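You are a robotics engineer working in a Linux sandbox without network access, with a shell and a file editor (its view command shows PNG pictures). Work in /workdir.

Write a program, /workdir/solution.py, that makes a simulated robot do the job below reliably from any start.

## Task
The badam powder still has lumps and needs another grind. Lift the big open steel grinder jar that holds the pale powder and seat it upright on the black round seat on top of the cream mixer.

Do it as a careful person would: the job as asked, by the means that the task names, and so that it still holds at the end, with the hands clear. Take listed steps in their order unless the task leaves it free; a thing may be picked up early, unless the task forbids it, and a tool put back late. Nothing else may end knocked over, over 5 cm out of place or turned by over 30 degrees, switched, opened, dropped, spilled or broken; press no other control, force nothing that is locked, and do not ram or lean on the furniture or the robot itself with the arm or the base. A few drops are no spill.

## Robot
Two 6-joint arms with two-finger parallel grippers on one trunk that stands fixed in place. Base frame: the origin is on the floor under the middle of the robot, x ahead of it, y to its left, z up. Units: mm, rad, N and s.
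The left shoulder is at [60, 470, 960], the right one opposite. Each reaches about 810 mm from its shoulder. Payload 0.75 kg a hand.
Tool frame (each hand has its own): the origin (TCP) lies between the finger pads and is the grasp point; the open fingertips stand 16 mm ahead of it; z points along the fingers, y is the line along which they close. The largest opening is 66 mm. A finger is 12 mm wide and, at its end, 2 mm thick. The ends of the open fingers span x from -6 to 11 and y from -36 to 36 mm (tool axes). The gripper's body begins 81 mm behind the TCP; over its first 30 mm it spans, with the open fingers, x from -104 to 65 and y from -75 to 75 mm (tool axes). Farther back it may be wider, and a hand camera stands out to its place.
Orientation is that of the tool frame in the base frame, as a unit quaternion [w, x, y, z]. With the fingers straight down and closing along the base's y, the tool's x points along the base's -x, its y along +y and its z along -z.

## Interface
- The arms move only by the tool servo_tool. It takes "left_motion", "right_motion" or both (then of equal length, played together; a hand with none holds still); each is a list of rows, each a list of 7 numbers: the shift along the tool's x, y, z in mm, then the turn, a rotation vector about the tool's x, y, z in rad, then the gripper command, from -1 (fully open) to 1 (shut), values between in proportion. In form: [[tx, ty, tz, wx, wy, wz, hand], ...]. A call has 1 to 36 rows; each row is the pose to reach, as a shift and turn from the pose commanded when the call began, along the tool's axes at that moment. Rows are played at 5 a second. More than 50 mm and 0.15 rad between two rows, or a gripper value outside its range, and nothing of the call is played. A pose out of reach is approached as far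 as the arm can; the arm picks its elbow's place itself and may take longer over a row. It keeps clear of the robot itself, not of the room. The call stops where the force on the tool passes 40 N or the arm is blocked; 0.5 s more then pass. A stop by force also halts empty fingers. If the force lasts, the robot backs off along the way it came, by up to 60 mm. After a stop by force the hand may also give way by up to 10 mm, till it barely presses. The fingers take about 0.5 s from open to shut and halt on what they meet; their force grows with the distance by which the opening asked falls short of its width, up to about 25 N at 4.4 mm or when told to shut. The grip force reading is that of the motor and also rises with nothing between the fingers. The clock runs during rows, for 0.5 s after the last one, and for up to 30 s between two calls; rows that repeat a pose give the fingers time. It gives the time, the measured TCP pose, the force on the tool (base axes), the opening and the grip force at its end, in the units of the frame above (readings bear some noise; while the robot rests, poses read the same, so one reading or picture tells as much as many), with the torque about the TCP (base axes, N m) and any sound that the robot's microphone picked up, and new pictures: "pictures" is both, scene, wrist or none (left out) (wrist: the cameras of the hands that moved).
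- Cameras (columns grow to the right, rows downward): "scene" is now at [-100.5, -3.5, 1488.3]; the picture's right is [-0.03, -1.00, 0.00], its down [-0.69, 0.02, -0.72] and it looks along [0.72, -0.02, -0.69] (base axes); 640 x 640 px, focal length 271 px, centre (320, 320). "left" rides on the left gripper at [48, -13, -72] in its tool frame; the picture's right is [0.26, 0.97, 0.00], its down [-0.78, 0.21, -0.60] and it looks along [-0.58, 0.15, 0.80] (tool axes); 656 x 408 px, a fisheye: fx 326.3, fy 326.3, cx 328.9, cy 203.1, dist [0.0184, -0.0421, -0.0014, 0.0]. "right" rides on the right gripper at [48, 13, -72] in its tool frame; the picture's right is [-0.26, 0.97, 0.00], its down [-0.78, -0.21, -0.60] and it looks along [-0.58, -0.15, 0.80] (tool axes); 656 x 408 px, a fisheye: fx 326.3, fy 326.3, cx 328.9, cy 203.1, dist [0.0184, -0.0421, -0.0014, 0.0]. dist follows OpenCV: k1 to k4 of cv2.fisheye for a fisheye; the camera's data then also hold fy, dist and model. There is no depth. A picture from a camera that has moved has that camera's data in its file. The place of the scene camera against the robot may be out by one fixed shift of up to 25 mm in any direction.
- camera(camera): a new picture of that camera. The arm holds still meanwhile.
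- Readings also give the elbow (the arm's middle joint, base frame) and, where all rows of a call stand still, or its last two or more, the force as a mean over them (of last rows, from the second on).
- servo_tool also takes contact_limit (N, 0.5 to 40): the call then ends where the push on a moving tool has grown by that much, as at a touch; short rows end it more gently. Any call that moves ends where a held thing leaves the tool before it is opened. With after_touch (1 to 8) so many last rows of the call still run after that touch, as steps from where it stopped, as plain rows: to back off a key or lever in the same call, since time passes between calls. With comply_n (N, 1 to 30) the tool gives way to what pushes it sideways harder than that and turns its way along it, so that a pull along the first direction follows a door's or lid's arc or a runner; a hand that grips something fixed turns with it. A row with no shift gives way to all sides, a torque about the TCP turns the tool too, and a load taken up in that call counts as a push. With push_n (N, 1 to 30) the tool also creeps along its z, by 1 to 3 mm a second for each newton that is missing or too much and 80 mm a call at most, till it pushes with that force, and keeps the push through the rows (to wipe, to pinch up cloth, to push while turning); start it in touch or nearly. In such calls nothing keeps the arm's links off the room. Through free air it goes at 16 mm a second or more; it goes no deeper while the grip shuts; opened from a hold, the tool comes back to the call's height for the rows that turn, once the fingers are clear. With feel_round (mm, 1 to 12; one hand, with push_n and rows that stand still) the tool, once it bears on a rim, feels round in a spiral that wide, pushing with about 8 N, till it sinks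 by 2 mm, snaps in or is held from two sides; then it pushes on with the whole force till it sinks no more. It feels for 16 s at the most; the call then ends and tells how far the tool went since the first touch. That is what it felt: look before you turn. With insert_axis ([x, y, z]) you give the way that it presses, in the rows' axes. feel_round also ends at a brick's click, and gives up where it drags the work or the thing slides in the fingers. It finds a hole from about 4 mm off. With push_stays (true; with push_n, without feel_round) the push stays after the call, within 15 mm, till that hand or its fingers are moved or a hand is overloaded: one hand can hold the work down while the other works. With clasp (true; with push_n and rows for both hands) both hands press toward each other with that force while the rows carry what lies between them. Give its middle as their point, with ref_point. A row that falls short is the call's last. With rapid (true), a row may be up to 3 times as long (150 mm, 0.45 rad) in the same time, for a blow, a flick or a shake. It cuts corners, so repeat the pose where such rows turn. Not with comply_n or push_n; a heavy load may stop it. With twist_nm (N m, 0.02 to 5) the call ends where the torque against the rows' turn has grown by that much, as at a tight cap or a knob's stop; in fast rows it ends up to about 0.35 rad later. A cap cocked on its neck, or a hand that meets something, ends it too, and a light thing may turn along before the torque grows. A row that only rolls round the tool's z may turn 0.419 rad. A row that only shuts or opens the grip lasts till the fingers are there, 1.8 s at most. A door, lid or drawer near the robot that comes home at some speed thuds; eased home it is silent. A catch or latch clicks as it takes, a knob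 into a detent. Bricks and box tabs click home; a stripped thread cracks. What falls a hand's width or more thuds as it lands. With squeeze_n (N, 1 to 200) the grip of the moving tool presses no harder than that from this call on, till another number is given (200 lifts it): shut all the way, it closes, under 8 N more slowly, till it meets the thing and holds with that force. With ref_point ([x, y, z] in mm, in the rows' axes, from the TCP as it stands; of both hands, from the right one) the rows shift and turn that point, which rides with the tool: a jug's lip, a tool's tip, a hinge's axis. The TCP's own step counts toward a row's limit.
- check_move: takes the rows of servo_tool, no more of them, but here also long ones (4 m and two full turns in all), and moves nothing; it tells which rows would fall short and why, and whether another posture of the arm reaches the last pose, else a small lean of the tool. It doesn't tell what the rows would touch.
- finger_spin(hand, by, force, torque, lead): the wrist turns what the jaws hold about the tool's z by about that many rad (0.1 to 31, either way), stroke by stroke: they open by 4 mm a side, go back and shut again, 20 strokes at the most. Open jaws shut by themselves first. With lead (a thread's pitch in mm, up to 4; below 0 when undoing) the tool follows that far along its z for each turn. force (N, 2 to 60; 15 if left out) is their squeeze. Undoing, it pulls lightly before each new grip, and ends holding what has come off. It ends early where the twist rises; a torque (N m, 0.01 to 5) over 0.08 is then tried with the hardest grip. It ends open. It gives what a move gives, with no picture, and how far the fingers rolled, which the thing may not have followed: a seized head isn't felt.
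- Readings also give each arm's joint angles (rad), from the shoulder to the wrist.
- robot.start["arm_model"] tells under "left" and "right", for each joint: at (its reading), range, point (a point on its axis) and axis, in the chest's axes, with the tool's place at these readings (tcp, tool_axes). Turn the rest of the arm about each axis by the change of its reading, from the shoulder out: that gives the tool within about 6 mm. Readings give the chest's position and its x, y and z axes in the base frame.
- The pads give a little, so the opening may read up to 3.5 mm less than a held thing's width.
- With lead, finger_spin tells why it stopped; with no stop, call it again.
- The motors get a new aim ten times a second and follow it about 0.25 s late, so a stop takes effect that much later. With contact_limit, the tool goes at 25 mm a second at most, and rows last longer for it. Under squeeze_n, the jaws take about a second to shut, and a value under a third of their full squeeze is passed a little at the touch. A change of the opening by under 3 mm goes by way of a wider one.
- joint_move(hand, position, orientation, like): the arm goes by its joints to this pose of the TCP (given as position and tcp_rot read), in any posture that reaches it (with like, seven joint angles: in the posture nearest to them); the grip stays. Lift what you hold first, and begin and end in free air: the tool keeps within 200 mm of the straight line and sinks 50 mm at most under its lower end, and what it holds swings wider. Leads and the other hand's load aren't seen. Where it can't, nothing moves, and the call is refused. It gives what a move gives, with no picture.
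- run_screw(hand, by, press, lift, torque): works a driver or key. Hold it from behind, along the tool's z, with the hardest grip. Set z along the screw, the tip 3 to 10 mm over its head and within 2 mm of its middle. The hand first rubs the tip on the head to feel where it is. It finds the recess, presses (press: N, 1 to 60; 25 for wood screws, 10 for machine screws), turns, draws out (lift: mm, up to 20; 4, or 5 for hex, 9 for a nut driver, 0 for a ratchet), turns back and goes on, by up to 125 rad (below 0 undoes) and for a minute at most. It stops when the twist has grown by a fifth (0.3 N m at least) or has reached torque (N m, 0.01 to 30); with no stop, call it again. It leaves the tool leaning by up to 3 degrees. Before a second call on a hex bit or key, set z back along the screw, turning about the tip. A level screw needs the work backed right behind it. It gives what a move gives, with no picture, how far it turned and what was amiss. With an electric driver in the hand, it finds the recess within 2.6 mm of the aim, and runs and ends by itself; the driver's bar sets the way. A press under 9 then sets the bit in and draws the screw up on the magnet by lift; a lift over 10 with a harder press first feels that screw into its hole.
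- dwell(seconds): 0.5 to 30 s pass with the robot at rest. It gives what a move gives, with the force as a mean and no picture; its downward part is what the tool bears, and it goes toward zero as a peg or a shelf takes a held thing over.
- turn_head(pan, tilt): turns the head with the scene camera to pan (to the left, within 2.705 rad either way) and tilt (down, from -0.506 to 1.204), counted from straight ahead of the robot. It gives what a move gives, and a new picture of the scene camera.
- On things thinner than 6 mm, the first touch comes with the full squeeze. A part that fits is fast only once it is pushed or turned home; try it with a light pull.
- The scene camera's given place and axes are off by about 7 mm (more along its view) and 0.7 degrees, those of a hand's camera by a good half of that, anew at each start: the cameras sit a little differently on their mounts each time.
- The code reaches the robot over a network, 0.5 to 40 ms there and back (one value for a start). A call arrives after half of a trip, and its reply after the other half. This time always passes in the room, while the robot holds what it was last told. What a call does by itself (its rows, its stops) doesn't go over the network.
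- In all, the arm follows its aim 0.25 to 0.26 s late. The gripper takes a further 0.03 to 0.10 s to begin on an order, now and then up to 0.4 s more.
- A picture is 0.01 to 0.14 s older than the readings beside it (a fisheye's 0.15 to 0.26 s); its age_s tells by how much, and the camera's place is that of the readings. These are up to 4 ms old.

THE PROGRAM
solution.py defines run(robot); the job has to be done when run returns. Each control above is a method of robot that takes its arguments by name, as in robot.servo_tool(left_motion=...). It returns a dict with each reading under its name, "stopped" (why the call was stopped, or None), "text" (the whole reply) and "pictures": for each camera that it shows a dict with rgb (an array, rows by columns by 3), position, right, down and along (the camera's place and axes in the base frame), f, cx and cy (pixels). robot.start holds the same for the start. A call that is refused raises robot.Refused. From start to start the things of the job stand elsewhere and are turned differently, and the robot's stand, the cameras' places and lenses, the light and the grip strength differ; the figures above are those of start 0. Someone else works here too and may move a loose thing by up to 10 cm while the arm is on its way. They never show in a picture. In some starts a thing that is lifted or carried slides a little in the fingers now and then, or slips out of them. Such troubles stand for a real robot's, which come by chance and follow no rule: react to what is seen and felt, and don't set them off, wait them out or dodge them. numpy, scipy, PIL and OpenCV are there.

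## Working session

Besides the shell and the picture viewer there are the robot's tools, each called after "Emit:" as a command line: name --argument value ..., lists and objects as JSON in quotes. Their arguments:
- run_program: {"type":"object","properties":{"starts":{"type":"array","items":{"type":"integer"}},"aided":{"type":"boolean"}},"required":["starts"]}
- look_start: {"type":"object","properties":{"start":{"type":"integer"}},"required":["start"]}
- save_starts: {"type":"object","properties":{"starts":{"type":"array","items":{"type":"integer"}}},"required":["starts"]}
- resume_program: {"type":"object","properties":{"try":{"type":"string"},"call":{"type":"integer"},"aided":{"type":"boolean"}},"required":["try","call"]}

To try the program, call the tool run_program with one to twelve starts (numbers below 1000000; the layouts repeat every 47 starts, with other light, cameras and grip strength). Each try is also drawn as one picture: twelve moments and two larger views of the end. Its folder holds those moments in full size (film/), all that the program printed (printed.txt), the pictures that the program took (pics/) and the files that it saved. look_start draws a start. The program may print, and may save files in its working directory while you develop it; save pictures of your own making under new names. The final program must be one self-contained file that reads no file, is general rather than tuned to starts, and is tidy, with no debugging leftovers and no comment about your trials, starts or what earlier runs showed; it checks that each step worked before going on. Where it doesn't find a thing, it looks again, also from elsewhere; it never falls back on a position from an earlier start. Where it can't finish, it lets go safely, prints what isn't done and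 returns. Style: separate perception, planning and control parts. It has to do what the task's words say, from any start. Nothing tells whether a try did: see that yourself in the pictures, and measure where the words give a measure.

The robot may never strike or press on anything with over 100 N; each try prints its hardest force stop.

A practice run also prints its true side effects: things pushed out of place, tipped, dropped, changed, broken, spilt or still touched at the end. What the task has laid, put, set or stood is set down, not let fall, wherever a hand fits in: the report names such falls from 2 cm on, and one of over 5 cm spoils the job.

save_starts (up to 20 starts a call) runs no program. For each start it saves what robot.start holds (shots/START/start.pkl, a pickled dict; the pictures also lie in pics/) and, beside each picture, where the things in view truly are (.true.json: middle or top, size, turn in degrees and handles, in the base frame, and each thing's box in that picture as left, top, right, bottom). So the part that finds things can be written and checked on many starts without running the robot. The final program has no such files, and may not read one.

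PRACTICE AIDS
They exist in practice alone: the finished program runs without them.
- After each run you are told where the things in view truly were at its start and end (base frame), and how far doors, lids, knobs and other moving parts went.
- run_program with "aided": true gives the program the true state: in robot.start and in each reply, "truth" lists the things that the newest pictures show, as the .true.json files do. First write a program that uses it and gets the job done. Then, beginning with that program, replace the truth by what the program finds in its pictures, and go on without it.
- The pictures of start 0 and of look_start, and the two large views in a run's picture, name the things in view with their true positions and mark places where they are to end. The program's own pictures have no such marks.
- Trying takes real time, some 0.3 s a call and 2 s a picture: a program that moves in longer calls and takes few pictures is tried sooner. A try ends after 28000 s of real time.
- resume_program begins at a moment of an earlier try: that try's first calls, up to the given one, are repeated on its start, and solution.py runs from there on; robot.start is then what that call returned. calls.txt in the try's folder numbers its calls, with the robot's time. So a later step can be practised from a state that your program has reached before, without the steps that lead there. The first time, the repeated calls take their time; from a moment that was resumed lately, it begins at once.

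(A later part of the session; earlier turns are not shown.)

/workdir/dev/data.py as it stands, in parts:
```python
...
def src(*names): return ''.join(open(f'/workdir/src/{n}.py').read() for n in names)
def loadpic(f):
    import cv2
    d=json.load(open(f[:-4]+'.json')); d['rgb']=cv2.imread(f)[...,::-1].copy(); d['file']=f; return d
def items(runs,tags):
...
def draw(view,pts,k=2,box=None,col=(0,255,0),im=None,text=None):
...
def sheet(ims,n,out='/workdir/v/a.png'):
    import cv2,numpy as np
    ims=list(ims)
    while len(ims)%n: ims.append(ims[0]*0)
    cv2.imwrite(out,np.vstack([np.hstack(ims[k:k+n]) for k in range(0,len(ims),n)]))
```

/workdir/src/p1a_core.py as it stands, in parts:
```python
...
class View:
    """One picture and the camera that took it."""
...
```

View /workdir/v/a.png

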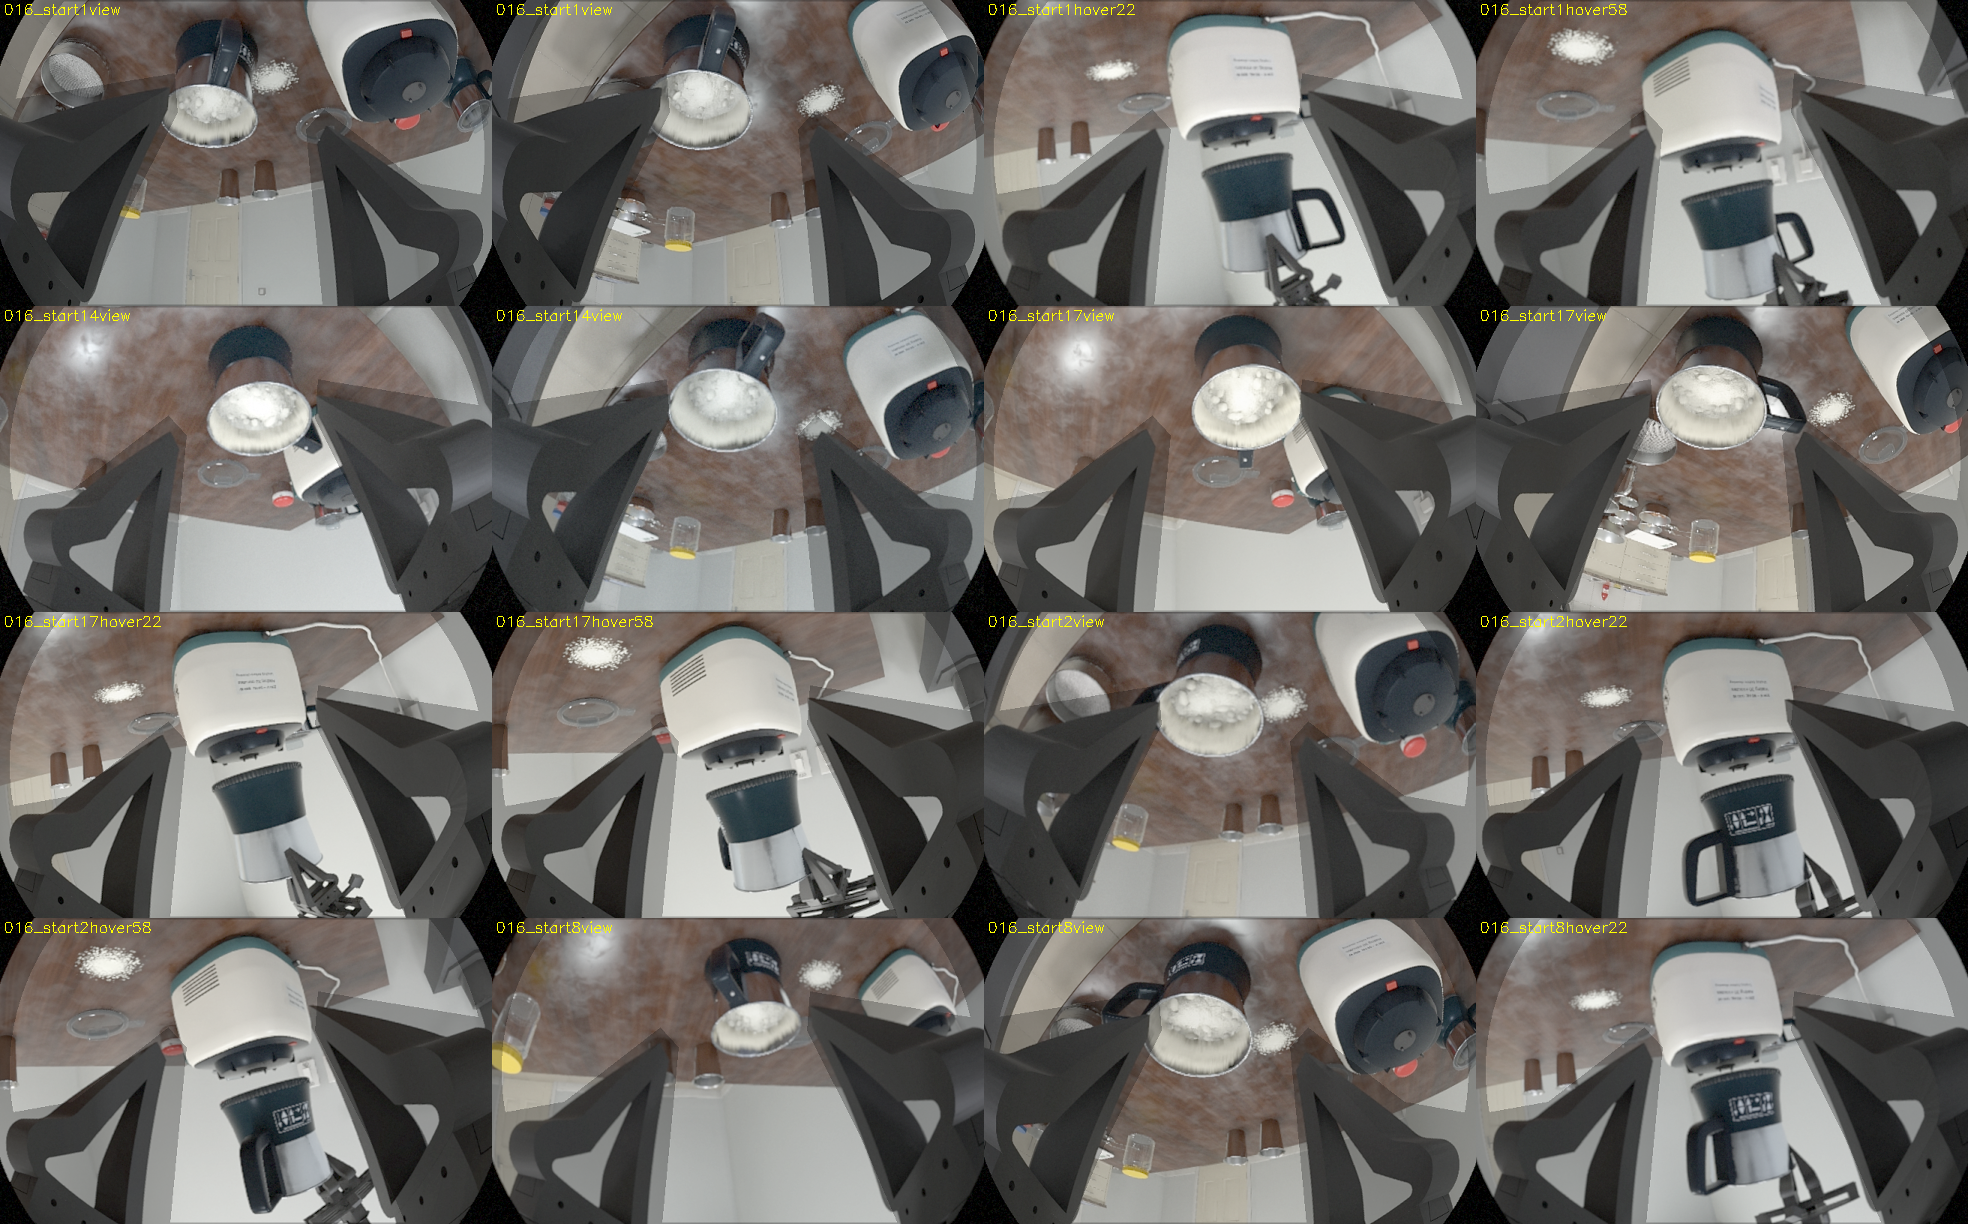

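```bash
cd /workdir; cat src/p0_base.py src/p1a_core.py
```

```text
"""Seat the big open grinder jar on the mixer.

The jar is pinched by its rim. It is about as heavy as a hand can bear, so it is first slid over the
table to where the left arm is strong enough, then lifted, lined up with the seat by eye and lowered.
Units are mm, N and degrees, except for joint angles and rotation vectors (rad).
"""
from collections import namedtuple

import cv2
import numpy as np
from scipy import ndimage
from scipy.spatial.transform import Rotation

# ======================================================================================================
# Shapes and geometry
# ======================================================================================================

TABLE_Z = 760.0
RIM_RADIUS, RIM_HEIGHT, FOOT_RADIUS = 65.0, 144.5, 70.0
HANDLE_REACH, HANDLE_HALF_WIDTH = 123.0, 10.0
JAR_WEIGHT = 8.3
MIXER_HALF_WIDTH, MIXER_CORNER = 96.0, 45.0
SEAT_HEIGHT, BOSS_HEIGHT = 150.0, 23.0
UP = np.array([0.0, 0.0, 1.0])

Jar = namedtuple("Jar", "xy handle")
Mixer = namedtuple("Mixer", "xy yaw")


class Trouble(Exception):
    """A step did not work."""


def heading(degrees):
    a = np.radians(degrees)
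    return np.stack([np.cos(a), np.sin(a), np.zeros_like(a)], -1)


def bearing(v):
    return np.degrees(np.arctan2(v[..., 1], v[..., 0]))


def wrap(degrees):
    return (degrees + 180.0) % 360.0 - 180.0


def norm(v):
    return np.linalg.norm(v, axis=-1)


def at_height(xy, z):
    return np.array([xy[0], xy[1], z], float)


def turn(rotvec):
    return Rotation.from_rotvec(rotvec).as_matrix()


def yawed(degrees):
    return turn(UP * np.radians(degrees))


def rotvec_of(matrix):
    return Rotation.from_matrix(matrix).as_rotvec()


def orthonormal(matrix):
    u, _, v = np.linalg.svd(matrix)
    return u @ v


def tool_axes(toward, lean):
    """Fingers leaning from straight down toward a heading, closing level across it."""
    return yawed(toward) @ turn([0.0, -np.radians(lean), 0.0]) @ np.diag([-1.0, 1.0, -1.0])


# ======================================================================================================
# Perception
# ======================================================================================================

Edges = namedtuple("Edges", "points along brighter")    # model contour, its tangents, its bright side
Body = namedtuple("Body", "origin axes")

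# Where the open fingers may show in the left camera's picture; the right camera's is its mirror image.
FINGER_OUTLINES = ([(0, 135), (232, 98), (236, 150), (165, 290), (115, 408), (0, 408)],
                   [(408, 172), (432, 146), (560, 245), (656, 262), (656, 408), (430, 408)])


class View:
    """One picture and the camera that took it."""

    def __init__(self, picture, hand=None):
        self.rgb = np.sqrt(np.asarray(picture["rgb"], np.float32)[..., :3] / 255.0)
        self.position = np.array(picture["position"], float)
        self.axes = orthonormal(np.array([picture["right"], picture["down"], picture["along"]], float).T)
        self.focal, self.centre = picture["f"], np.array([picture["cx"], picture["cy"]])
        self.distortion = picture.get("dist")
        self.grey = cv2.GaussianBlur(self.rgb.mean(-1), (0, 0), 0.7)
        self.grey /= np.percentile(self.grey, 95)
        self.usable = np.zeros(self.grey.shape, np.float32)
        self.usable[2:-2, 2:-2] = 1.0
        if hand:
            rows, columns = np.indices(self.grey.shape)
            self.usable[np.hypot(columns - self.centre[0], rows - self.centre[1]) > 0.97 * self.focal] = 0.0
            for outline in np.array(FINGER_OUTLINES, np.int32):
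                if hand == "right":
                    outline[:, 0] = self.grey.shape[1] - outline[:, 0]
                cv2.fillPoly(self.usable, [outline], 0.0)

    def project(self, points):
        local = (points - self.position) @ self.axes
        if self.distortion is None:
            return self.centre + self.focal * local[..., :2] / np.maximum(local[..., 2:], 1.0)
        radius = norm(local[..., :2]) + 1e-9
        angle = np.arctan2(radius, local[..., 2])
        angle = angle * (1.0 + sum(k * angle ** (2 * i + 2) for i, k in enumerate(self.distortion)))
        return self.centre + self.focal * local[..., :2] * (angle / radius)[..., None]

    @staticmethod
    def sample(image, pixels):
        return ndimage.map_coordinates(image, [pixels[..., 1], pixels[..., 0]], order=1, cval=0.0)

    def trace(self, edges):
        """The pixels of a contour and its normals in the picture, toward the bright side."""
        pixels = self.project(edges.points)
        tangents = self.project(edges.points + 0.2 * edges.along) - pixels
        normals = tangents[..., ::-1] * [1.0, -1.0] / (norm(tangents)[..., None] + 1e-9)
        side = np.sum(normals * (self.project(edges.points + 0.2 * edges.brighter) - pixels), -1)
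        return pixels, normals * np.sign(side)[..., None]

    def find_edges(self, pixels, normals, reach):
        """How far along each normal the best step from dark to bright lies, and how strong it is."""
        offsets = np.arange(-reach - 1.5, reach + 1.6, 0.5)
        probes = pixels[:, None] + offsets[:, None] * normals[:, None]
        profile = self.sample(self.grey, probes)
        steps = (profile[:, 4:] - profile[:, :-4]) * self.sample(self.usable, probes)[:, 2:-2]
        offsets = offsets[2:-2]
        best = 1 + np.argmax((steps * np.exp(-0.4 * (offsets / reach) ** 2))[:, 1:-1], 1)
        before, peak, after = (steps[np.arange(len(best)), best + k] for k in (-1, 0, 1))
        nudge = np.clip(0.5 * (before - after) / np.minimum(before - 2.0 * peak + after, -1e-6), -1.0, 1.0)
        return offsets[best] + 0.5 * nudge, np.where(peak >= np.maximum(before, after) - 0.01, peak, 0.0)


def join(*contours):
    return Edges(*(np.concatenate(parts) for parts in zip(*contours)))


def placed(body, edges):
    return Edges(body.origin + edges.points @ body.axes.T, edges.along @ body.axes.T, edges.brighter @ body.axes.T)


def eye_in(body, view):
    return (view.position - body.origin) @ body.axes


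def moved(body, change):
    return Body(body.origin + change[:3], turn(change[3:]) @ body.axes)


def shift_search(view, outline, body, reach, keep=1):
    """Slide a body's outline over the picture; returns the best placings."""
    pixels, normals = view.trace(placed(body, outline(eye_in(body, view))))
    smooth = cv2.GaussianBlur(view.grey, (0, 0), 2.0)
    slopes = [np.gradient(smooth, axis=axis) * view.usable for axis in (1, 0)]
    steps = np.arange(-reach, reach + 1, 2.0)
    shifts = np.stack(np.meshgrid(steps, steps), -1)
    probes = pixels + shifts[:, :, None]
    slope = sum(view.sample(image, probes) * normals[:, k] for k, image in enumerate(slopes))
    score = np.clip(slope, -0.01, 0.03).mean(-1)
    peaks = np.argwhere(score == ndimage.maximum_filter(score, 5))
    middle = body.origin + outline(eye_in(body, view)).points.mean(0) @ body.axes.T
    gain = (view.project(middle + np.eye(3)) - view.project(middle)).T
    return [Body(body.origin + np.linalg.pinv(gain) @ shifts[tuple(peak)], body.axes)
            for peak in sorted(peaks, key=lambda peak: -score[tuple(peak)])[:keep]]


def fit_body(views, outline, body, prior, spread, reaches, weakest=0.04):
    """Move a body till its outline lies on the pictures' edges. The prior is where it is expected, give or
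    take the spread (3 shifts in mm, 3 turns in degrees). Returns the body and the share of the outline met."""
    firmness = np.diag(1.0 / np.r_[spread[:3], np.radians(spread[3:])] ** 2)
    nudges = np.diag([0.2] * 3 + [0.002] * 3)
    for reach in reaches:
        gains, misses, weights, seen = [], [], [], []
        for view in views:
            edges = outline(eye_in(body, view))
            pixels, normals = view.trace(placed(body, edges))
            miss, strength = view.find_edges(pixels, normals, reach)
            gains.append(np.stack([np.sum((view.project(placed(moved(body, d), edges).points) - pixels) * normals, -1)
                                   / d.sum() for d in nudges], -1))
            misses.append(miss)
            weights.append(np.clip(strength / weakest - 1.0, 0.0, 1.0))
            seen.append(view.sample(view.usable, pixels) > 0.5)
        gains, misses, weights, seen = (np.concatenate(parts) for parts in (gains, misses, weights, seen))
        to_prior = np.r_[prior.origin - body.origin, rotvec_of(prior.axes @ body.axes.T)]
        change, scale = np.zeros(6), max(0.5, reach / 4.0)
        for _ in range(6):
            trust = weights / (1.0 + ((misses - gains @ change) / scale) ** 2) ** 2 / (2.0 * scale) ** 2
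            change = np.linalg.solve((gains.T * trust) @ gains + firmness, (gains.T * trust) @ misses + firmness @ to_prior)
        body = moved(body, change)
    met = (weights > 0.0) & (np.abs(misses - gains @ change) < 1.2)
    return body, met.sum() / max(seen.sum(), 0.4 * len(seen))
```

```bash
cd /workdir; cat src/p2_plan.py src/p3_control.py
```

```text
# ======================================================================================================
# Planning
# ======================================================================================================

UPPER_ARM, FOREARM, HAND_LENGTH = 306.0, 300.0, 200.0
PINCH_RADIUS = 63.0
TABLE_ROLL, CARRY_ROLL = 4.0, 13.0      # outward roll of the hand that keeps the jar level
CARRY_LEAN = 20.0                       # with more lean the hanging jar tips in the fingers
EASY_SPAN, MAX_SPAN = 545.0, 598.0      # from shoulder to wrist
MAX_LIFT_LOAD = 42.0                    # sag of the shoulder (mrad) beyond which it may not rise
CLEARANCE = 20.0
HAND_POINTS = np.array([[x * wide, y * out, z]
                        for wide, out, z in ((9, 36, 16), (15, 50, -20), (20, 65, -55))
                        for x in (-1, 1) for y in (-1, 1)]
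                       + [[x, y, -81] for x in (-104, -20, 65) for y in (-75, 0, 75)]
                       + [[65, y, -55] for y in (-35, 35)], float)

Pinch = namedtuple("Pinch", "angle side lean")
Slide = namedtuple("Slide", "hand pinch path turns carry")


def pinch_depth(lean):
    """A leaning finger goes less deep, or its thick part would come down on the rim."""
    return 27.0 - 0.4 * lean


def pinch_pose(rim, pinch, turned=0.0, roll=TABLE_ROLL):
    """The tool's pose with one finger inside the rim (given by its centre) and one outside."""
    angle = pinch.angle + turned
    out = heading(angle)
    axes = turn(np.cross(UP, out) * np.radians(roll)) @ tool_axes(angle + 90.0 * pinch.side, pinch.lean)
    return rim + PINCH_RADIUS * out - pinch_depth(pinch.lean) * UP, axes


def backed_off(position, axes, above_rim):
    """The place along the tool's axis where the fingertips of a pinch pose are above the rim."""
    steepness = -axes[2, 2]
    return position - axes[:, 2] * (16.0 + (pinch_depth(np.degrees(np.arccos(steepness))) + above_rim) / steepness)


def wrist_offset(shoulder, position, axes):
    return position - HAND_LENGTH * axes[:, 2] - shoulder


def shoulder_sag(elbow_radius, wrist_radius, load_moment):
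    """How far (mrad) the shoulder gives under the arm and a load (N mm)."""
    return 0.035 * elbow_radius + 0.04 * wrist_radius + 0.0051 * load_moment


def lift_load(shoulder, rim, position, axes):
    wrist = wrist_offset(shoulder, position, axes)
    rise = np.arctan2(wrist[2], norm(wrist[:2])) + np.arccos(min(1.0, norm(wrist) / (UPPER_ARM + FOREARM)))
    return shoulder_sag(UPPER_ARM * np.cos(rise), norm(wrist[:2]), JAR_WEIGHT * norm((rim - shoulder)[:2]))


def gap_to_mixer(mixer, xy):
    d = np.abs((xy - mixer.xy) @ yawed(mixer.yaw)[:2, :2]) - (MIXER_HALF_WIDTH - MIXER_CORNER)
    return norm(np.maximum(d, 0.0)) + np.minimum(d.max(-1), 0.0) - MIXER_CORNER


def jar_gap(mixer, path, handles):
    """Room between the mixer and the jar with its handle, at each point of a path."""
    tips = path + HANDLE_REACH * heading(handles)[..., :2]
    return np.minimum(gap_to_mixer(mixer, path) - FOOT_RADIUS, gap_to_mixer(mixer, tips) - HANDLE_HALF_WIDTH)


def hand_gap(mixer, position, axes):
    points = position + HAND_POINTS @ axes.T
    above = points[:, 2] - (TABLE_Z + SEAT_HEIGHT)
    beside_boss = np.maximum(norm(points[:, :2] - mixer.xy) - FOOT_RADIUS, above - BOSS_HEIGHT)
    return min(np.maximum(gap_to_mixer(mixer, points[:, :2]), above).min(), beside_boss.min())


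def clear_of_handle(pinch, handle):
    """A leaning hand needs more room behind the pinch than ahead of it."""
    ahead = wrap(handle - pinch.angle) * pinch.side
    return ahead > 42.0 or ahead < -(45.0 if pinch.lean <= CARRY_LEAN else 95.0)


def pinch_options(shoulder, jar, mixer, leans, max_span):
    """Reachable pinches with a cost for each."""
    rim = at_height(jar.xy, TABLE_Z + RIM_HEIGHT)
    options = []
    for lean in leans:
        for side in (-1, 1):
            for aside in range(10, 101, 10):
                pinch = Pinch(bearing(shoulder - rim) + side * aside, side, lean)
                position, axes = pinch_pose(rim, pinch)
                span = max(norm(wrist_offset(shoulder, p, axes))
                           for p in (position, backed_off(position, axes, 25.0)))
                if span < max_span and clear_of_handle(pinch, jar.handle) and hand_gap(mixer, position, axes) > 12.0:
                    near_handle = max(0.0, 65.0 - abs(wrap(jar.handle - pinch.angle))) / 15.0
                    options.append((max(0.0, span - EASY_SPAN) / 8.0 + lean / 20.0 + near_handle, pinch))
    return options


def slide_options(jar, mixer, goals):
    """Free ways over the table to the goals, curving round the mixer and turning the jar as needed."""
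    t = np.linspace(0.0, 1.0, 25)[:, None]
    needed = np.minimum(CLEARANCE, jar_gap(mixer, jar.xy, np.array(jar.handle)) - 2.0 + 40.0 * t[:, 0] ** 2)
    options = []
    for goal in goals:
        corner = np.array([goal[0], jar.xy[1]])
        for turned in (0, -15, 15, -30, 30, -45, 45, -60, 60):
            for bend in (0.0, 0.5, 1.0):
                via = (1.0 - bend) * (jar.xy + goal) / 2.0 + bend * corner
                path = (1.0 - t) ** 2 * jar.xy + 2.0 * t * (1.0 - t) * via + t ** 2 * goal
                turns = turned * t[:, 0]
                gap = jar_gap(mixer, path, jar.handle + turns)
                if np.all(gap > needed):
                    tight = max(0.0, 2.0 * CLEARANCE - gap[8:].min()) / 8.0
                    options.append((abs(turned) / 25.0 + tight + bend / 4.0, path, turns))
                    break
    return options


def cheapest_slide(hand, shoulder, mixer, pinches, slides, end_cost, carry):
    """The best pair of pinch and way along which the hand itself stays clear, as (cost, slide)."""
    ranked = []
    for pinch_cost, pinch in pinches:
        for slide_cost, path, turns in slides:
            extra = end_cost(pinch, path[-1], turns[-1])
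            if extra is not None:
                ranked.append((pinch_cost + slide_cost + extra, Slide(hand, pinch, path, turns, carry)))
    for cost, slide in sorted(ranked, key=lambda item: item[0]):
        poses = [pinch_pose(at_height(xy, TABLE_Z + RIM_HEIGHT), slide.pinch, turned)
                 for xy, turned in zip(slide.path[::3], slide.turns[::3])]
        if all(hand_gap(mixer, *pose) > 10.0 and norm(wrist_offset(shoulder, *pose)) < MAX_SPAN for pose in poses):
            return cost, slide
    return np.inf, None


def spots(mixer, edge_x, shoulder, nearest, farthest):
    """Places on the table in front of the mixer's right side, within a range from the left shoulder."""
    grid = [np.array([edge_x + ahead, mixer.xy[1] - aside])
            for ahead in range(80, 150, 20) for aside in range(90, 300, 15)]
    return [xy for xy in grid if nearest < norm(xy - shoulder[:2]) < farthest]


def plan_slide(shoulders, jar, mixer, edge_x):
    """Slide the jar to where the left hand can lift it, or else to where that hand can take it over."""
    left = shoulders["left"]

    def lift_cost(pinch, goal, turned):
        rim = at_height(goal, TABLE_Z + RIM_HEIGHT)
        load = lift_load(left, rim, *pinch_pose(rim, pinch, turned))
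        aside = wrap(pinch.angle + turned - bearing(left - rim)) * pinch.side
        return max(0.0, load - 36.0) / 1.5 if load < MAX_LIFT_LOAD and -20.0 < aside < 100.0 else None

    cost, slide = cheapest_slide("left", left, mixer, pinch_options(left, jar, mixer, [CARRY_LEAN], 568.0),
                                 slide_options(jar, mixer, spots(mixer, edge_x, left, 400.0, 520.0)), lift_cost, True)
    if slide:
        return slide

    choices = []
    slides = slide_options(jar, mixer, spots(mixer, edge_x + 30.0, left, 560.0, 610.0))
    for hand, shoulder in shoulders.items():
        def handover_cost(pinch, goal, turned):
            span = norm(wrist_offset(shoulder, *pinch_pose(at_height(goal, TABLE_Z + RIM_HEIGHT), pinch, turned)))
            pushing = 1.0 - np.cos(np.radians(pinch.angle - bearing(goal - jar.xy)))
            return max(0.0, span - EASY_SPAN) / 8.0 + pushing

        pinches = pinch_options(shoulder, jar, mixer, [20.0, 30.0, 40.0, 50.0], MAX_SPAN)
        choices.append(cheapest_slide(hand, shoulder, mixer, pinches, slides, handover_cost, False))
    cost, slide = min(choices, key=lambda item: item[0])
    if slide is None:
        raise Trouble("neither hand can get at the jar's rim")
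    return slide


def park_pose(hand):
    side = 1.0 if hand == "left" else -1.0
    return np.array([290.0, 350.0 * side, 1110.0]), tool_axes(-30.0 * side, 0.0)


def jar_view_pose(shoulder, xy):
    """From here the hand's camera sees the whole jar just beyond the fingertips."""
    toward, distance = bearing(xy - shoulder[:2]), norm(xy - shoulder[:2])
    radius = min(distance - 130.0, 480.0)
    position = at_height(shoulder[:2], TABLE_Z + RIM_HEIGHT + 160.0) + radius * heading(toward)
    return position, tool_axes(toward, np.interp(distance - radius, [130.0, 330.0], [15.0, 42.0]))


def seat_view_pose(mixer, toward):
    """From here the right hand's camera sees the mixer and a jar above it between the fingers."""
    return at_height(mixer.xy, TABLE_Z + SEAT_HEIGHT + 55.0) - 280.0 * heading(toward), tool_axes(toward + 6.0, 47.0)


# ======================================================================================================
# Control
# ======================================================================================================


class Chain:
    """Kinematics of one arm, from the robot's own model."""

    def __init__(self, start, hand):
        model = start["arm_model"][hand]
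        chest, origin = np.array(start["chest axes"]).T, np.array(start["chest position"])
        self.active = [i for i, (low, high) in enumerate(model["range"]) if high > low]
        self.home = np.array(model["at"])[self.active]
        self.limits = np.array(model["range"])[self.active].T
        self.points = np.array(model["point"])[self.active] @ chest.T + origin
        axes = np.array(model["axis"])[self.active] @ chest.T
        self.axes = axes / norm(axes)[:, None]
        self.tcp = chest @ model["tcp"] + origin
        self.tool = orthonormal(chest @ np.array(model["tool_axes"]).T)
        self.shoulder = self.points[1]

    def forward(self, joints):
        """The tool's position, its axes and the Jacobian."""
        rotation, shift, axes, points = np.eye(3), np.zeros(3), [], []
        for axis, point, step in zip(self.axes, self.points, turn(self.axes * (joints - self.home)[:, None])):
            axes.append(rotation @ axis)
            points.append(rotation @ point + shift)
            shift = shift + rotation @ (point - step @ point)
            rotation = rotation @ step
        position = rotation @ self.tcp + shift
        jacobian = np.vstack([np.cross(axes, position - np.array(points)).T, np.array(axes).T])
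        return position, rotation @ self.tool, jacobian

    def inverse(self, position, axes, joints):
        weights = np.array([1.0, 1.0, 1.0, 200.0, 200.0, 200.0])
        for _ in range(60):
            at, rotation, jacobian = self.forward(joints)
            miss = np.r_[position - at, rotvec_of(axes @ rotation.T)] * weights
            jacobian = jacobian * weights[:, None]
            step = np.linalg.solve(jacobian.T @ jacobian + 25.0 * np.eye(6), jacobian.T @ miss)
            joints = np.clip(joints + step * min(1.0, 0.3 / (np.abs(step).max() + 1e-9)), *self.limits)
            if np.abs(step).max() < 1e-4:
                break
        if norm(miss) > 4.0:
            raise Trouble("a pose is out of reach")
        return joints


class Arm:
    """Moves one soft arm, leading each joint by what gravity and friction will take away."""

    def __init__(self, robot, hand, readings):
        self.robot, self.hand, self.readings = robot, hand, readings
        self.chain = Chain(robot.start, hand)
        self.grip, self.load, self.trim = -1.0, 0.0, np.zeros(6)
        self.aim = self.joints + self.lead(self.joints, 0.0, 0.0)

    @property
    def joints(self):
        return np.array(self.readings[self.hand + "_joint angles"])[self.chain.active]

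    @property
    def pose(self):
        return self.chain.forward(self.joints)[:2]

    @property
    def opening(self):
        return self.readings[self.hand + "_grip_width"]

    def lead(self, joints, directions, load):
        jacobian = self.chain.forward(joints)[2]
        tool = -jacobian[2, 1]
        elbow, wrist = tool + jacobian[2, 2], tool + jacobian[2, 4] * np.cos(joints[3])
        gravity = np.array([0.0, -shoulder_sag(elbow, wrist, load * tool), -(0.022 + 0.0028 * load) * (tool - elbow),
                            0.0, 0.007 * load * jacobian[2, 4], 0.0])
        friction = np.array([2.0, 9.5 + 0.37 * abs(gravity[1]), 4.0, 3.0, 3.0, 3.0])
        return (gravity + directions * friction) / 1000.0 + self.trim

    def send(self, aims):
        """Play joint aims as rows; returns why the call was stopped, or None."""
        origin, frame, _ = self.chain.forward(self.aim)
        rows = []
        for aim in aims:
            position, axes, _ = self.chain.forward(aim)
            rows.append([float(v) for v in (*(position - origin) @ frame, *rotvec_of(frame.T @ axes), self.grip)])
        reply = self.robot.servo_tool(pictures="none", **{self.hand + "_motion": rows})
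        self.readings.update(reply)
        self.aim = aims[-1]
        if reply["stopped"]:
            self.aim = self.joints + self.lead(self.joints, np.eye(6)[1], self.load) - self.trim
        return reply["stopped"]

    def follow(self, path, load):
        """Run through joint angles while the load changes to the one given, then ease off the friction."""
        reached, directions, aims = self.joints, np.zeros(6), [self.aim]
        for i, joints in enumerate(path):
            ahead = path[min(i + 2, len(path) - 1)] - reached
            directions = np.where(np.abs(ahead) > 0.002, np.sign(ahead), directions * (i >= len(path) - 2))
            reached = np.where(directions * (joints - reached) > 0.0, joints, reached)
            aims.append(joints + self.lead(joints, directions, np.interp(i + 1, [0, 4], [self.load, load])))
        self.load = load
        aims += [aims[-1]] * 2 + [path[-1] + self.lead(path[-1], 0.0, load)] * 2
        rows = []
        for a, b in zip(aims, aims[1:]):
            (p, r, _), (q, s, _) = self.chain.forward(a), self.chain.forward(b)
            parts = int(max(norm(q - p) / 45.0, norm(rotvec_of(r.T @ s)) / 0.135)) + 1
            rows += [a + (b - a) * (k + 1) / parts for k in range(parts)]
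        for first in range(0, len(rows), 36):
            stopped = self.send(rows[first:first + 36])
            if stopped:
                return stopped
        return None

    def joint_path(self, poses, step):
        joints, (position, axes), path = self.joints, self.pose, []
        for goal, goal_axes in poses:
            rotvec = rotvec_of(axes.T @ goal_axes)
            parts = int(max(norm(goal - position) / step, norm(rotvec) / (0.003 * step))) + 1
            for share in np.arange(1, parts + 1) / parts:
                joints = self.chain.inverse(position + (goal - position) * share, axes @ turn(rotvec * share), joints)
                path.append(joints)
            position, axes = goal, goal_axes
        return path

    def through(self, poses, step=25.0, load=None):
        """Go through tool poses, step mm a row. Friction alone can trip the force stop, so go on after
        a stop for as long as the arm makes headway."""
        load = self.load if load is None else load
        idle = 0
        while idle < 3:
            before = self.pose[0]
            path = self.joint_path(poses, step)
            stopped = self.follow(path, load)
            if not stopped:
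                return path[-1]
            if self.grip > 0.0 and not self.holds():
                raise Trouble("the jar left the fingers")
            nearest = int(np.argmin([norm(position - self.pose[0]) for position, _ in poses]))
            poses = poses[min(nearest + 1, len(poses) - 1):] if nearest else poses
            idle += 1 if norm(poses[-1][0] - before) - norm(poses[-1][0] - self.pose[0]) < 5.0 else 0.25
        raise Trouble("the %s arm is held up (%s)" % (self.hand, stopped))

    def to(self, position, axes, step=25.0, load=None, tolerance=None):
        """Go to a pose in a straight line; with a tolerance, trim away what is left of the miss."""
        joints = self.through([(position, axes)], step, load)
        for _ in range(2 if tolerance else 0):
            if norm(self.pose[0] - position) < tolerance:
                break
            self.trim = np.clip(self.trim + 0.7 * (joints - self.joints), -0.04, 0.04)
            joints = self.through([(position, axes)], step)

    def fingers(self, grip):
        self.grip = grip
        self.send([self.aim] * 6)

    def holds(self):
        return 1.0 < self.opening < 14.0

    def picture(self):
        return View(self.robot.camera(camera=self.hand)["pictures"][self.hand])
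```

```bash
cd /workdir; cat src/aided_job.py; cat dev/data.py; cat dev/c1.py; ls dev src runs
```

```text
np.set_printoptions(precision=1,suppress=True,linewidth=200)
import json
class View:
    def __init__(s,d): s.d=d
LOG=[]; FULL=open('full.txt','w')
class Spy:
    def __init__(s,r): s.r=r; s.start=r.start; s.T={}; s.n=0; s.note(r.start); s.Refused=r.Refused
    def out(s,*a): print(*a,file=FULL,flush=True)
    def note(s,d):
        for t in d.get('truth',[]): s.T[t['name']]=t
        s.pin=any(t['name']=='big grinder jar lid pin' for t in d.get('truth',[]))
        s.fresh=any(t['name']=='big grinder jar' for t in d.get('truth',[]))
    def __getattr__(s,k):
        def f(**kw):
            d=getattr(s.r,k)(**kw); s.n+=1; s.note(d)
            if k=='servo_tool':
                h='left' if 'left_motion' in kw else 'right'
                t=s.T.get('big grinder jar')
                s.out(s.n,h[0],'t%.0f'%d['time'],np.array(d[h+'_position']),'F',np.array(d[h+'_wrist_force']).round(),'w',d[h+'_grip_width'],'| jar' if s.fresh else '| old',t and (s.jar().xy,t['yaw'],t['tilt'],t['foot_top_z']),d['stopped'] or '')
                if d['stopped']: print(s.n,'STOP',d['stopped'])
            elif k=='camera':
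                LOG.append(dict(call=s.n,camera=kw['camera'],tag=s.tag,T=dict(s.T),fresh=s.fresh,pin=s.pin)); json.dump(LOG,open('log.json','w'))
            return d
        return f
    def jar(s):
        t=s.T['big grinder jar']; return Jar((np.array(t['centre'])-26.5*heading(t['yaw']))[:2],t['yaw'])
    def jarpose(s):
        t=s.T['big grinder jar']; c=np.array(t['centre']); A=[[86,0,29]]; B=[np.array(t['handles'][0])-c]
        if s.pin: A.append([64,0,70]); B.append(np.array(s.T['big grinder jar lid pin']['centre'])-c)
        else: A.append([0,0,10]); B.append([0,0,10])
        return c,Rotation.align_vectors(B,A)[0].as_matrix()
    def mixer(s): return Mixer(np.array(s.T['mixer grinder']['centre'][:2])-[2,0],0.)
def run(robot):
    robot=Spy(robot); rd=dict(robot.start)
    arms={h:Arm(robot,h,rd) for h in ('left','right')}
    SH={h:a.chain.shoulder for h,a in arms.items()}
    def pic(c,tag): robot.tag=tag; robot.out('  pic',c,tag); robot.camera(camera=c)
    def to(a,p,R,**kw):
        a.to(p,R,**kw); robot.out('     err',a.pose[0]-p,np.degrees(rotvec_of(a.pose[1]@R.T)),'trim',a.trim*1000)
    for h,a in arms.items(): to(a,*park_pose(h),step=40)
    RZ=TABLE_Z+RIM_HEIGHT
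    for attempt in range(5):
        pic('scene','survey'); jar=robot.jar(); mixer=robot.mixer()
        s=plan_slide(SH,jar,mixer,mixer.xy[0]-270); a=arms[s.hand]
        to(a,*jar_view_pose(SH[s.hand],jar.xy),step=40); pic(s.hand,'view'); 
        if norm(robot.jar().xy-jar.xy)>3:
            print('MOVED',jar,robot.jar()); to(a,*park_pose(s.hand),step=40); continue
        print('PLAN',s.hand,s.pinch,s.path[-1],s.turns[-1],s.carry)
        p,R=pinch_pose(at_height(jar.xy,RZ),s.pinch)
        to(a,backed_off(p,R,25)+20*UP,R,step=35)
        to(a,backed_off(p,R,25),R,step=15,tolerance=3); pic(s.hand,'pre')
        if norm(robot.jar().xy-jar.xy)>3:
            print('MOVED',jar,robot.jar()); to(a,*park_pose(s.hand),step=40); continue
        to(a,p,R,step=10); pic(s.hand,'straddle')
        a.fingers(1.); pic(s.hand,'held')
        poses=[pinch_pose(at_height(xy,RZ),s.pinch,t) for xy,t in zip(s.path[1:],s.turns[1:])]
        a.through(poses,step=16)
        print('     slide err',a.pose[0]-poses[-1][0],robot.jar().xy-s.path[-1],wrap(robot.jar().handle-jar.handle-s.turns[-1]))
        if not s.carry:
            a.fingers(-1.); p,R=poses[-1]; to(a,backed_off(p,R,25),R,step=12); to(a,*park_pose(s.hand),step=40); continue
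        pic('left','slid'); pic('scene','slid')
        xy=s.path[-1]
        to(a,*pinch_pose(at_height(xy,RZ+30),s.pinch,s.turns[-1],CARRY_ROLL),step=12,load=JAR_WEIGHT)
        to(a,*pinch_pose(at_height(xy,RZ+200),s.pinch,s.turns[-1],CARRY_ROLL),step=14,tolerance=6)
        if not a.holds():
            print('LOST'); a.load=0; a.fingers(-1.); to(a,*park_pose('left'),step=30); continue
        pic('left','lifted'); pic('scene','lifted')
        pin=Pinch(bearing(SH['left'][:2]-mixer.xy)+32*s.pinch.side,s.pinch.side,CARRY_LEAN)
        back=heading(bearing(SH['left'][:2]-mixer.xy))[:2]
        p,R=pinch_pose(at_height(mixer.xy+8*back,RZ+200),pin,0,CARRY_ROLL)
        to(a,p,R,step=14)
        if not a.holds():
            print('LOST'); a.load=0; a.fingers(-1.); to(a,*park_pose('left'),step=30); continue
        r=arms['right']
        for hd in (22,58):
            to(r,*seat_view_pose(mixer,hd),step=40); pic('right','hover%d'%hd)
        pic('scene','hover')
        for k in range(2):
            c,Rj=robot.jarpose(); foot=c-Rj@[26.5,0,73]; ax=np.cross(Rj[:,2],UP); print('   foot',foot,'tilt',np.degrees(ax))
            p0,R0=a.pose; Q=turn(ax*0.8); p=at_height(mixer.xy,943)+Q@(p0-foot); R=Q@R0
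            to(a,p,R,step=5)
        pic('right','low')
        t=robot.T['big grinder jar']; p=p+[0,0,983-t['centre'][2]]
        to(a,p-4*UP,R,step=4); to(a,p,R,step=4,load=0.); pic('right','down'); print('down',robot.T['big grinder jar'])
        a.fingers(-1.); to(a,backed_off(p,R,30),R,step=10); pic('left','after'); to(a,*park_pose('left'),step=35)
        pic('right','end'); pic('scene','end')
        to(r,*park_pose('right'),step=40)
        break
import glob,json,os,pickle,time
def src(*names): return ''.join(open(f'/workdir/src/{n}.py').read() for n in names)
def loadpic(f):
    import cv2
    d=json.load(open(f[:-4]+'.json')); d['rgb']=cv2.imread(f)[...,::-1].copy(); d['file']=f; return d
def items(runs,tags):
    out=[]
    for r in sorted(sum([glob.glob(f'/workdir/runs/{x}*') for x in runs],[])):
        if not os.path.exists(r+'/log.json'): continue
        L=json.load(open(r+'/log.json')); fs=sorted(glob.glob(r+'/pics/*.png'))[3:]
        for l,f in zip(L,fs):
            assert l['camera'] in f
            if any(l['tag'].startswith(t) for t in tags): out.append(dict(l,file=f,run=os.path.basename(r)))
    return out
def draw(view,pts,k=2,box=None,col=(0,255,0),im=None,text=None):
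    import cv2,numpy as np
    H,W=view.grey.shape; box=box or (0,0,W,H)
    if im is None:
        im=(view.rgb[...,::-1]*255*(0.75+0.25*view.usable[...,None])).astype(np.uint8)[box[1]:box[3],box[0]:box[2]]
        im=cv2.resize(im,None,fx=k,fy=k,interpolation=cv2.INTER_CUBIC)
    for p in pts:
        if np.isfinite(p).all() and abs(p).max()<3000: cv2.circle(im,(int((p[0]-box[0]+.5)*k),int((p[1]-box[1]+.5)*k)),1,col,-1)
    if text: cv2.putText(im,text,(3,14),0,.5,(0,255,255),1)
    return im
def sheet(ims,n,out='/workdir/v/a.png'):
    import cv2,numpy as np
    ims=list(ims)
    while len(ims)%n: ims.append(ims[0]*0)
    cv2.imwrite(out,np.vstack([np.hstack(ims[k:k+n]) for k in range(0,len(ims),n)]))
from data import *
exec(src('p0_base','p1a_core'))
np.set_printoptions(precision=2,suppress=True,linewidth=200)
ims=[]
for it in items(['016_start1','016_start2','016_start8','016_start9'],['hover','view'])[:40]:
    if it['camera']=='scene': continue
    v=View(loadpic(it['file']),it['camera']); ims.append(draw(v,[],k=0.75,text=it['run']+it['tag']))
sheet(ims[:16],4)
dev:
a4.py
c1.py
cam.py
data.py
e1.py
e10.py
e11.py
e12.py
e13.py
e14.py
e2.py
e3.py
e4.py
e5.py
e6.py
e7.py
e8.py
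e9.py
fit1.py
lib0.py
mont.py
show.py
tplan.py

runs:
002_start0
003_start0
004_start0
005_start0
006_start0
007_start0
008_start0
009_start0
010_start0
011_start0
012_start0
013_start0
014_start0
015_start18
015_start4
016_start1
016_start14
016_start17
016_start2
016_start3
016_start6
016_start8
016_start9
017_start3
018_start3
019_start6
020_start14
021_start3
022_start3
023_start2
024_start9

src:
aided_job.py
p0_base.py
p1a_core.py
p2_plan.py
p3_control.py
```

```bash
cd /workdir; cat > dev/c2.py <<'E'
from data import *
exec(src('p0_base','p1a_core'))
its=items(['016_start1','016_start2','016_start8','016_start9'],['hover','low'])
ims=[]
for it in its:
    if it['camera']=='scene': continue
    if it['run'] not in('016_start2','016_start8'): continue
    v=View(loadpic(it['file']),it['camera']); ims.append(draw(v,[],k=2,box=(170,20,490,400),text=it['run']+it['tag']))
sheet(ims[:6],3)
E
python dev/c2.py
```

```text
(no output)
```

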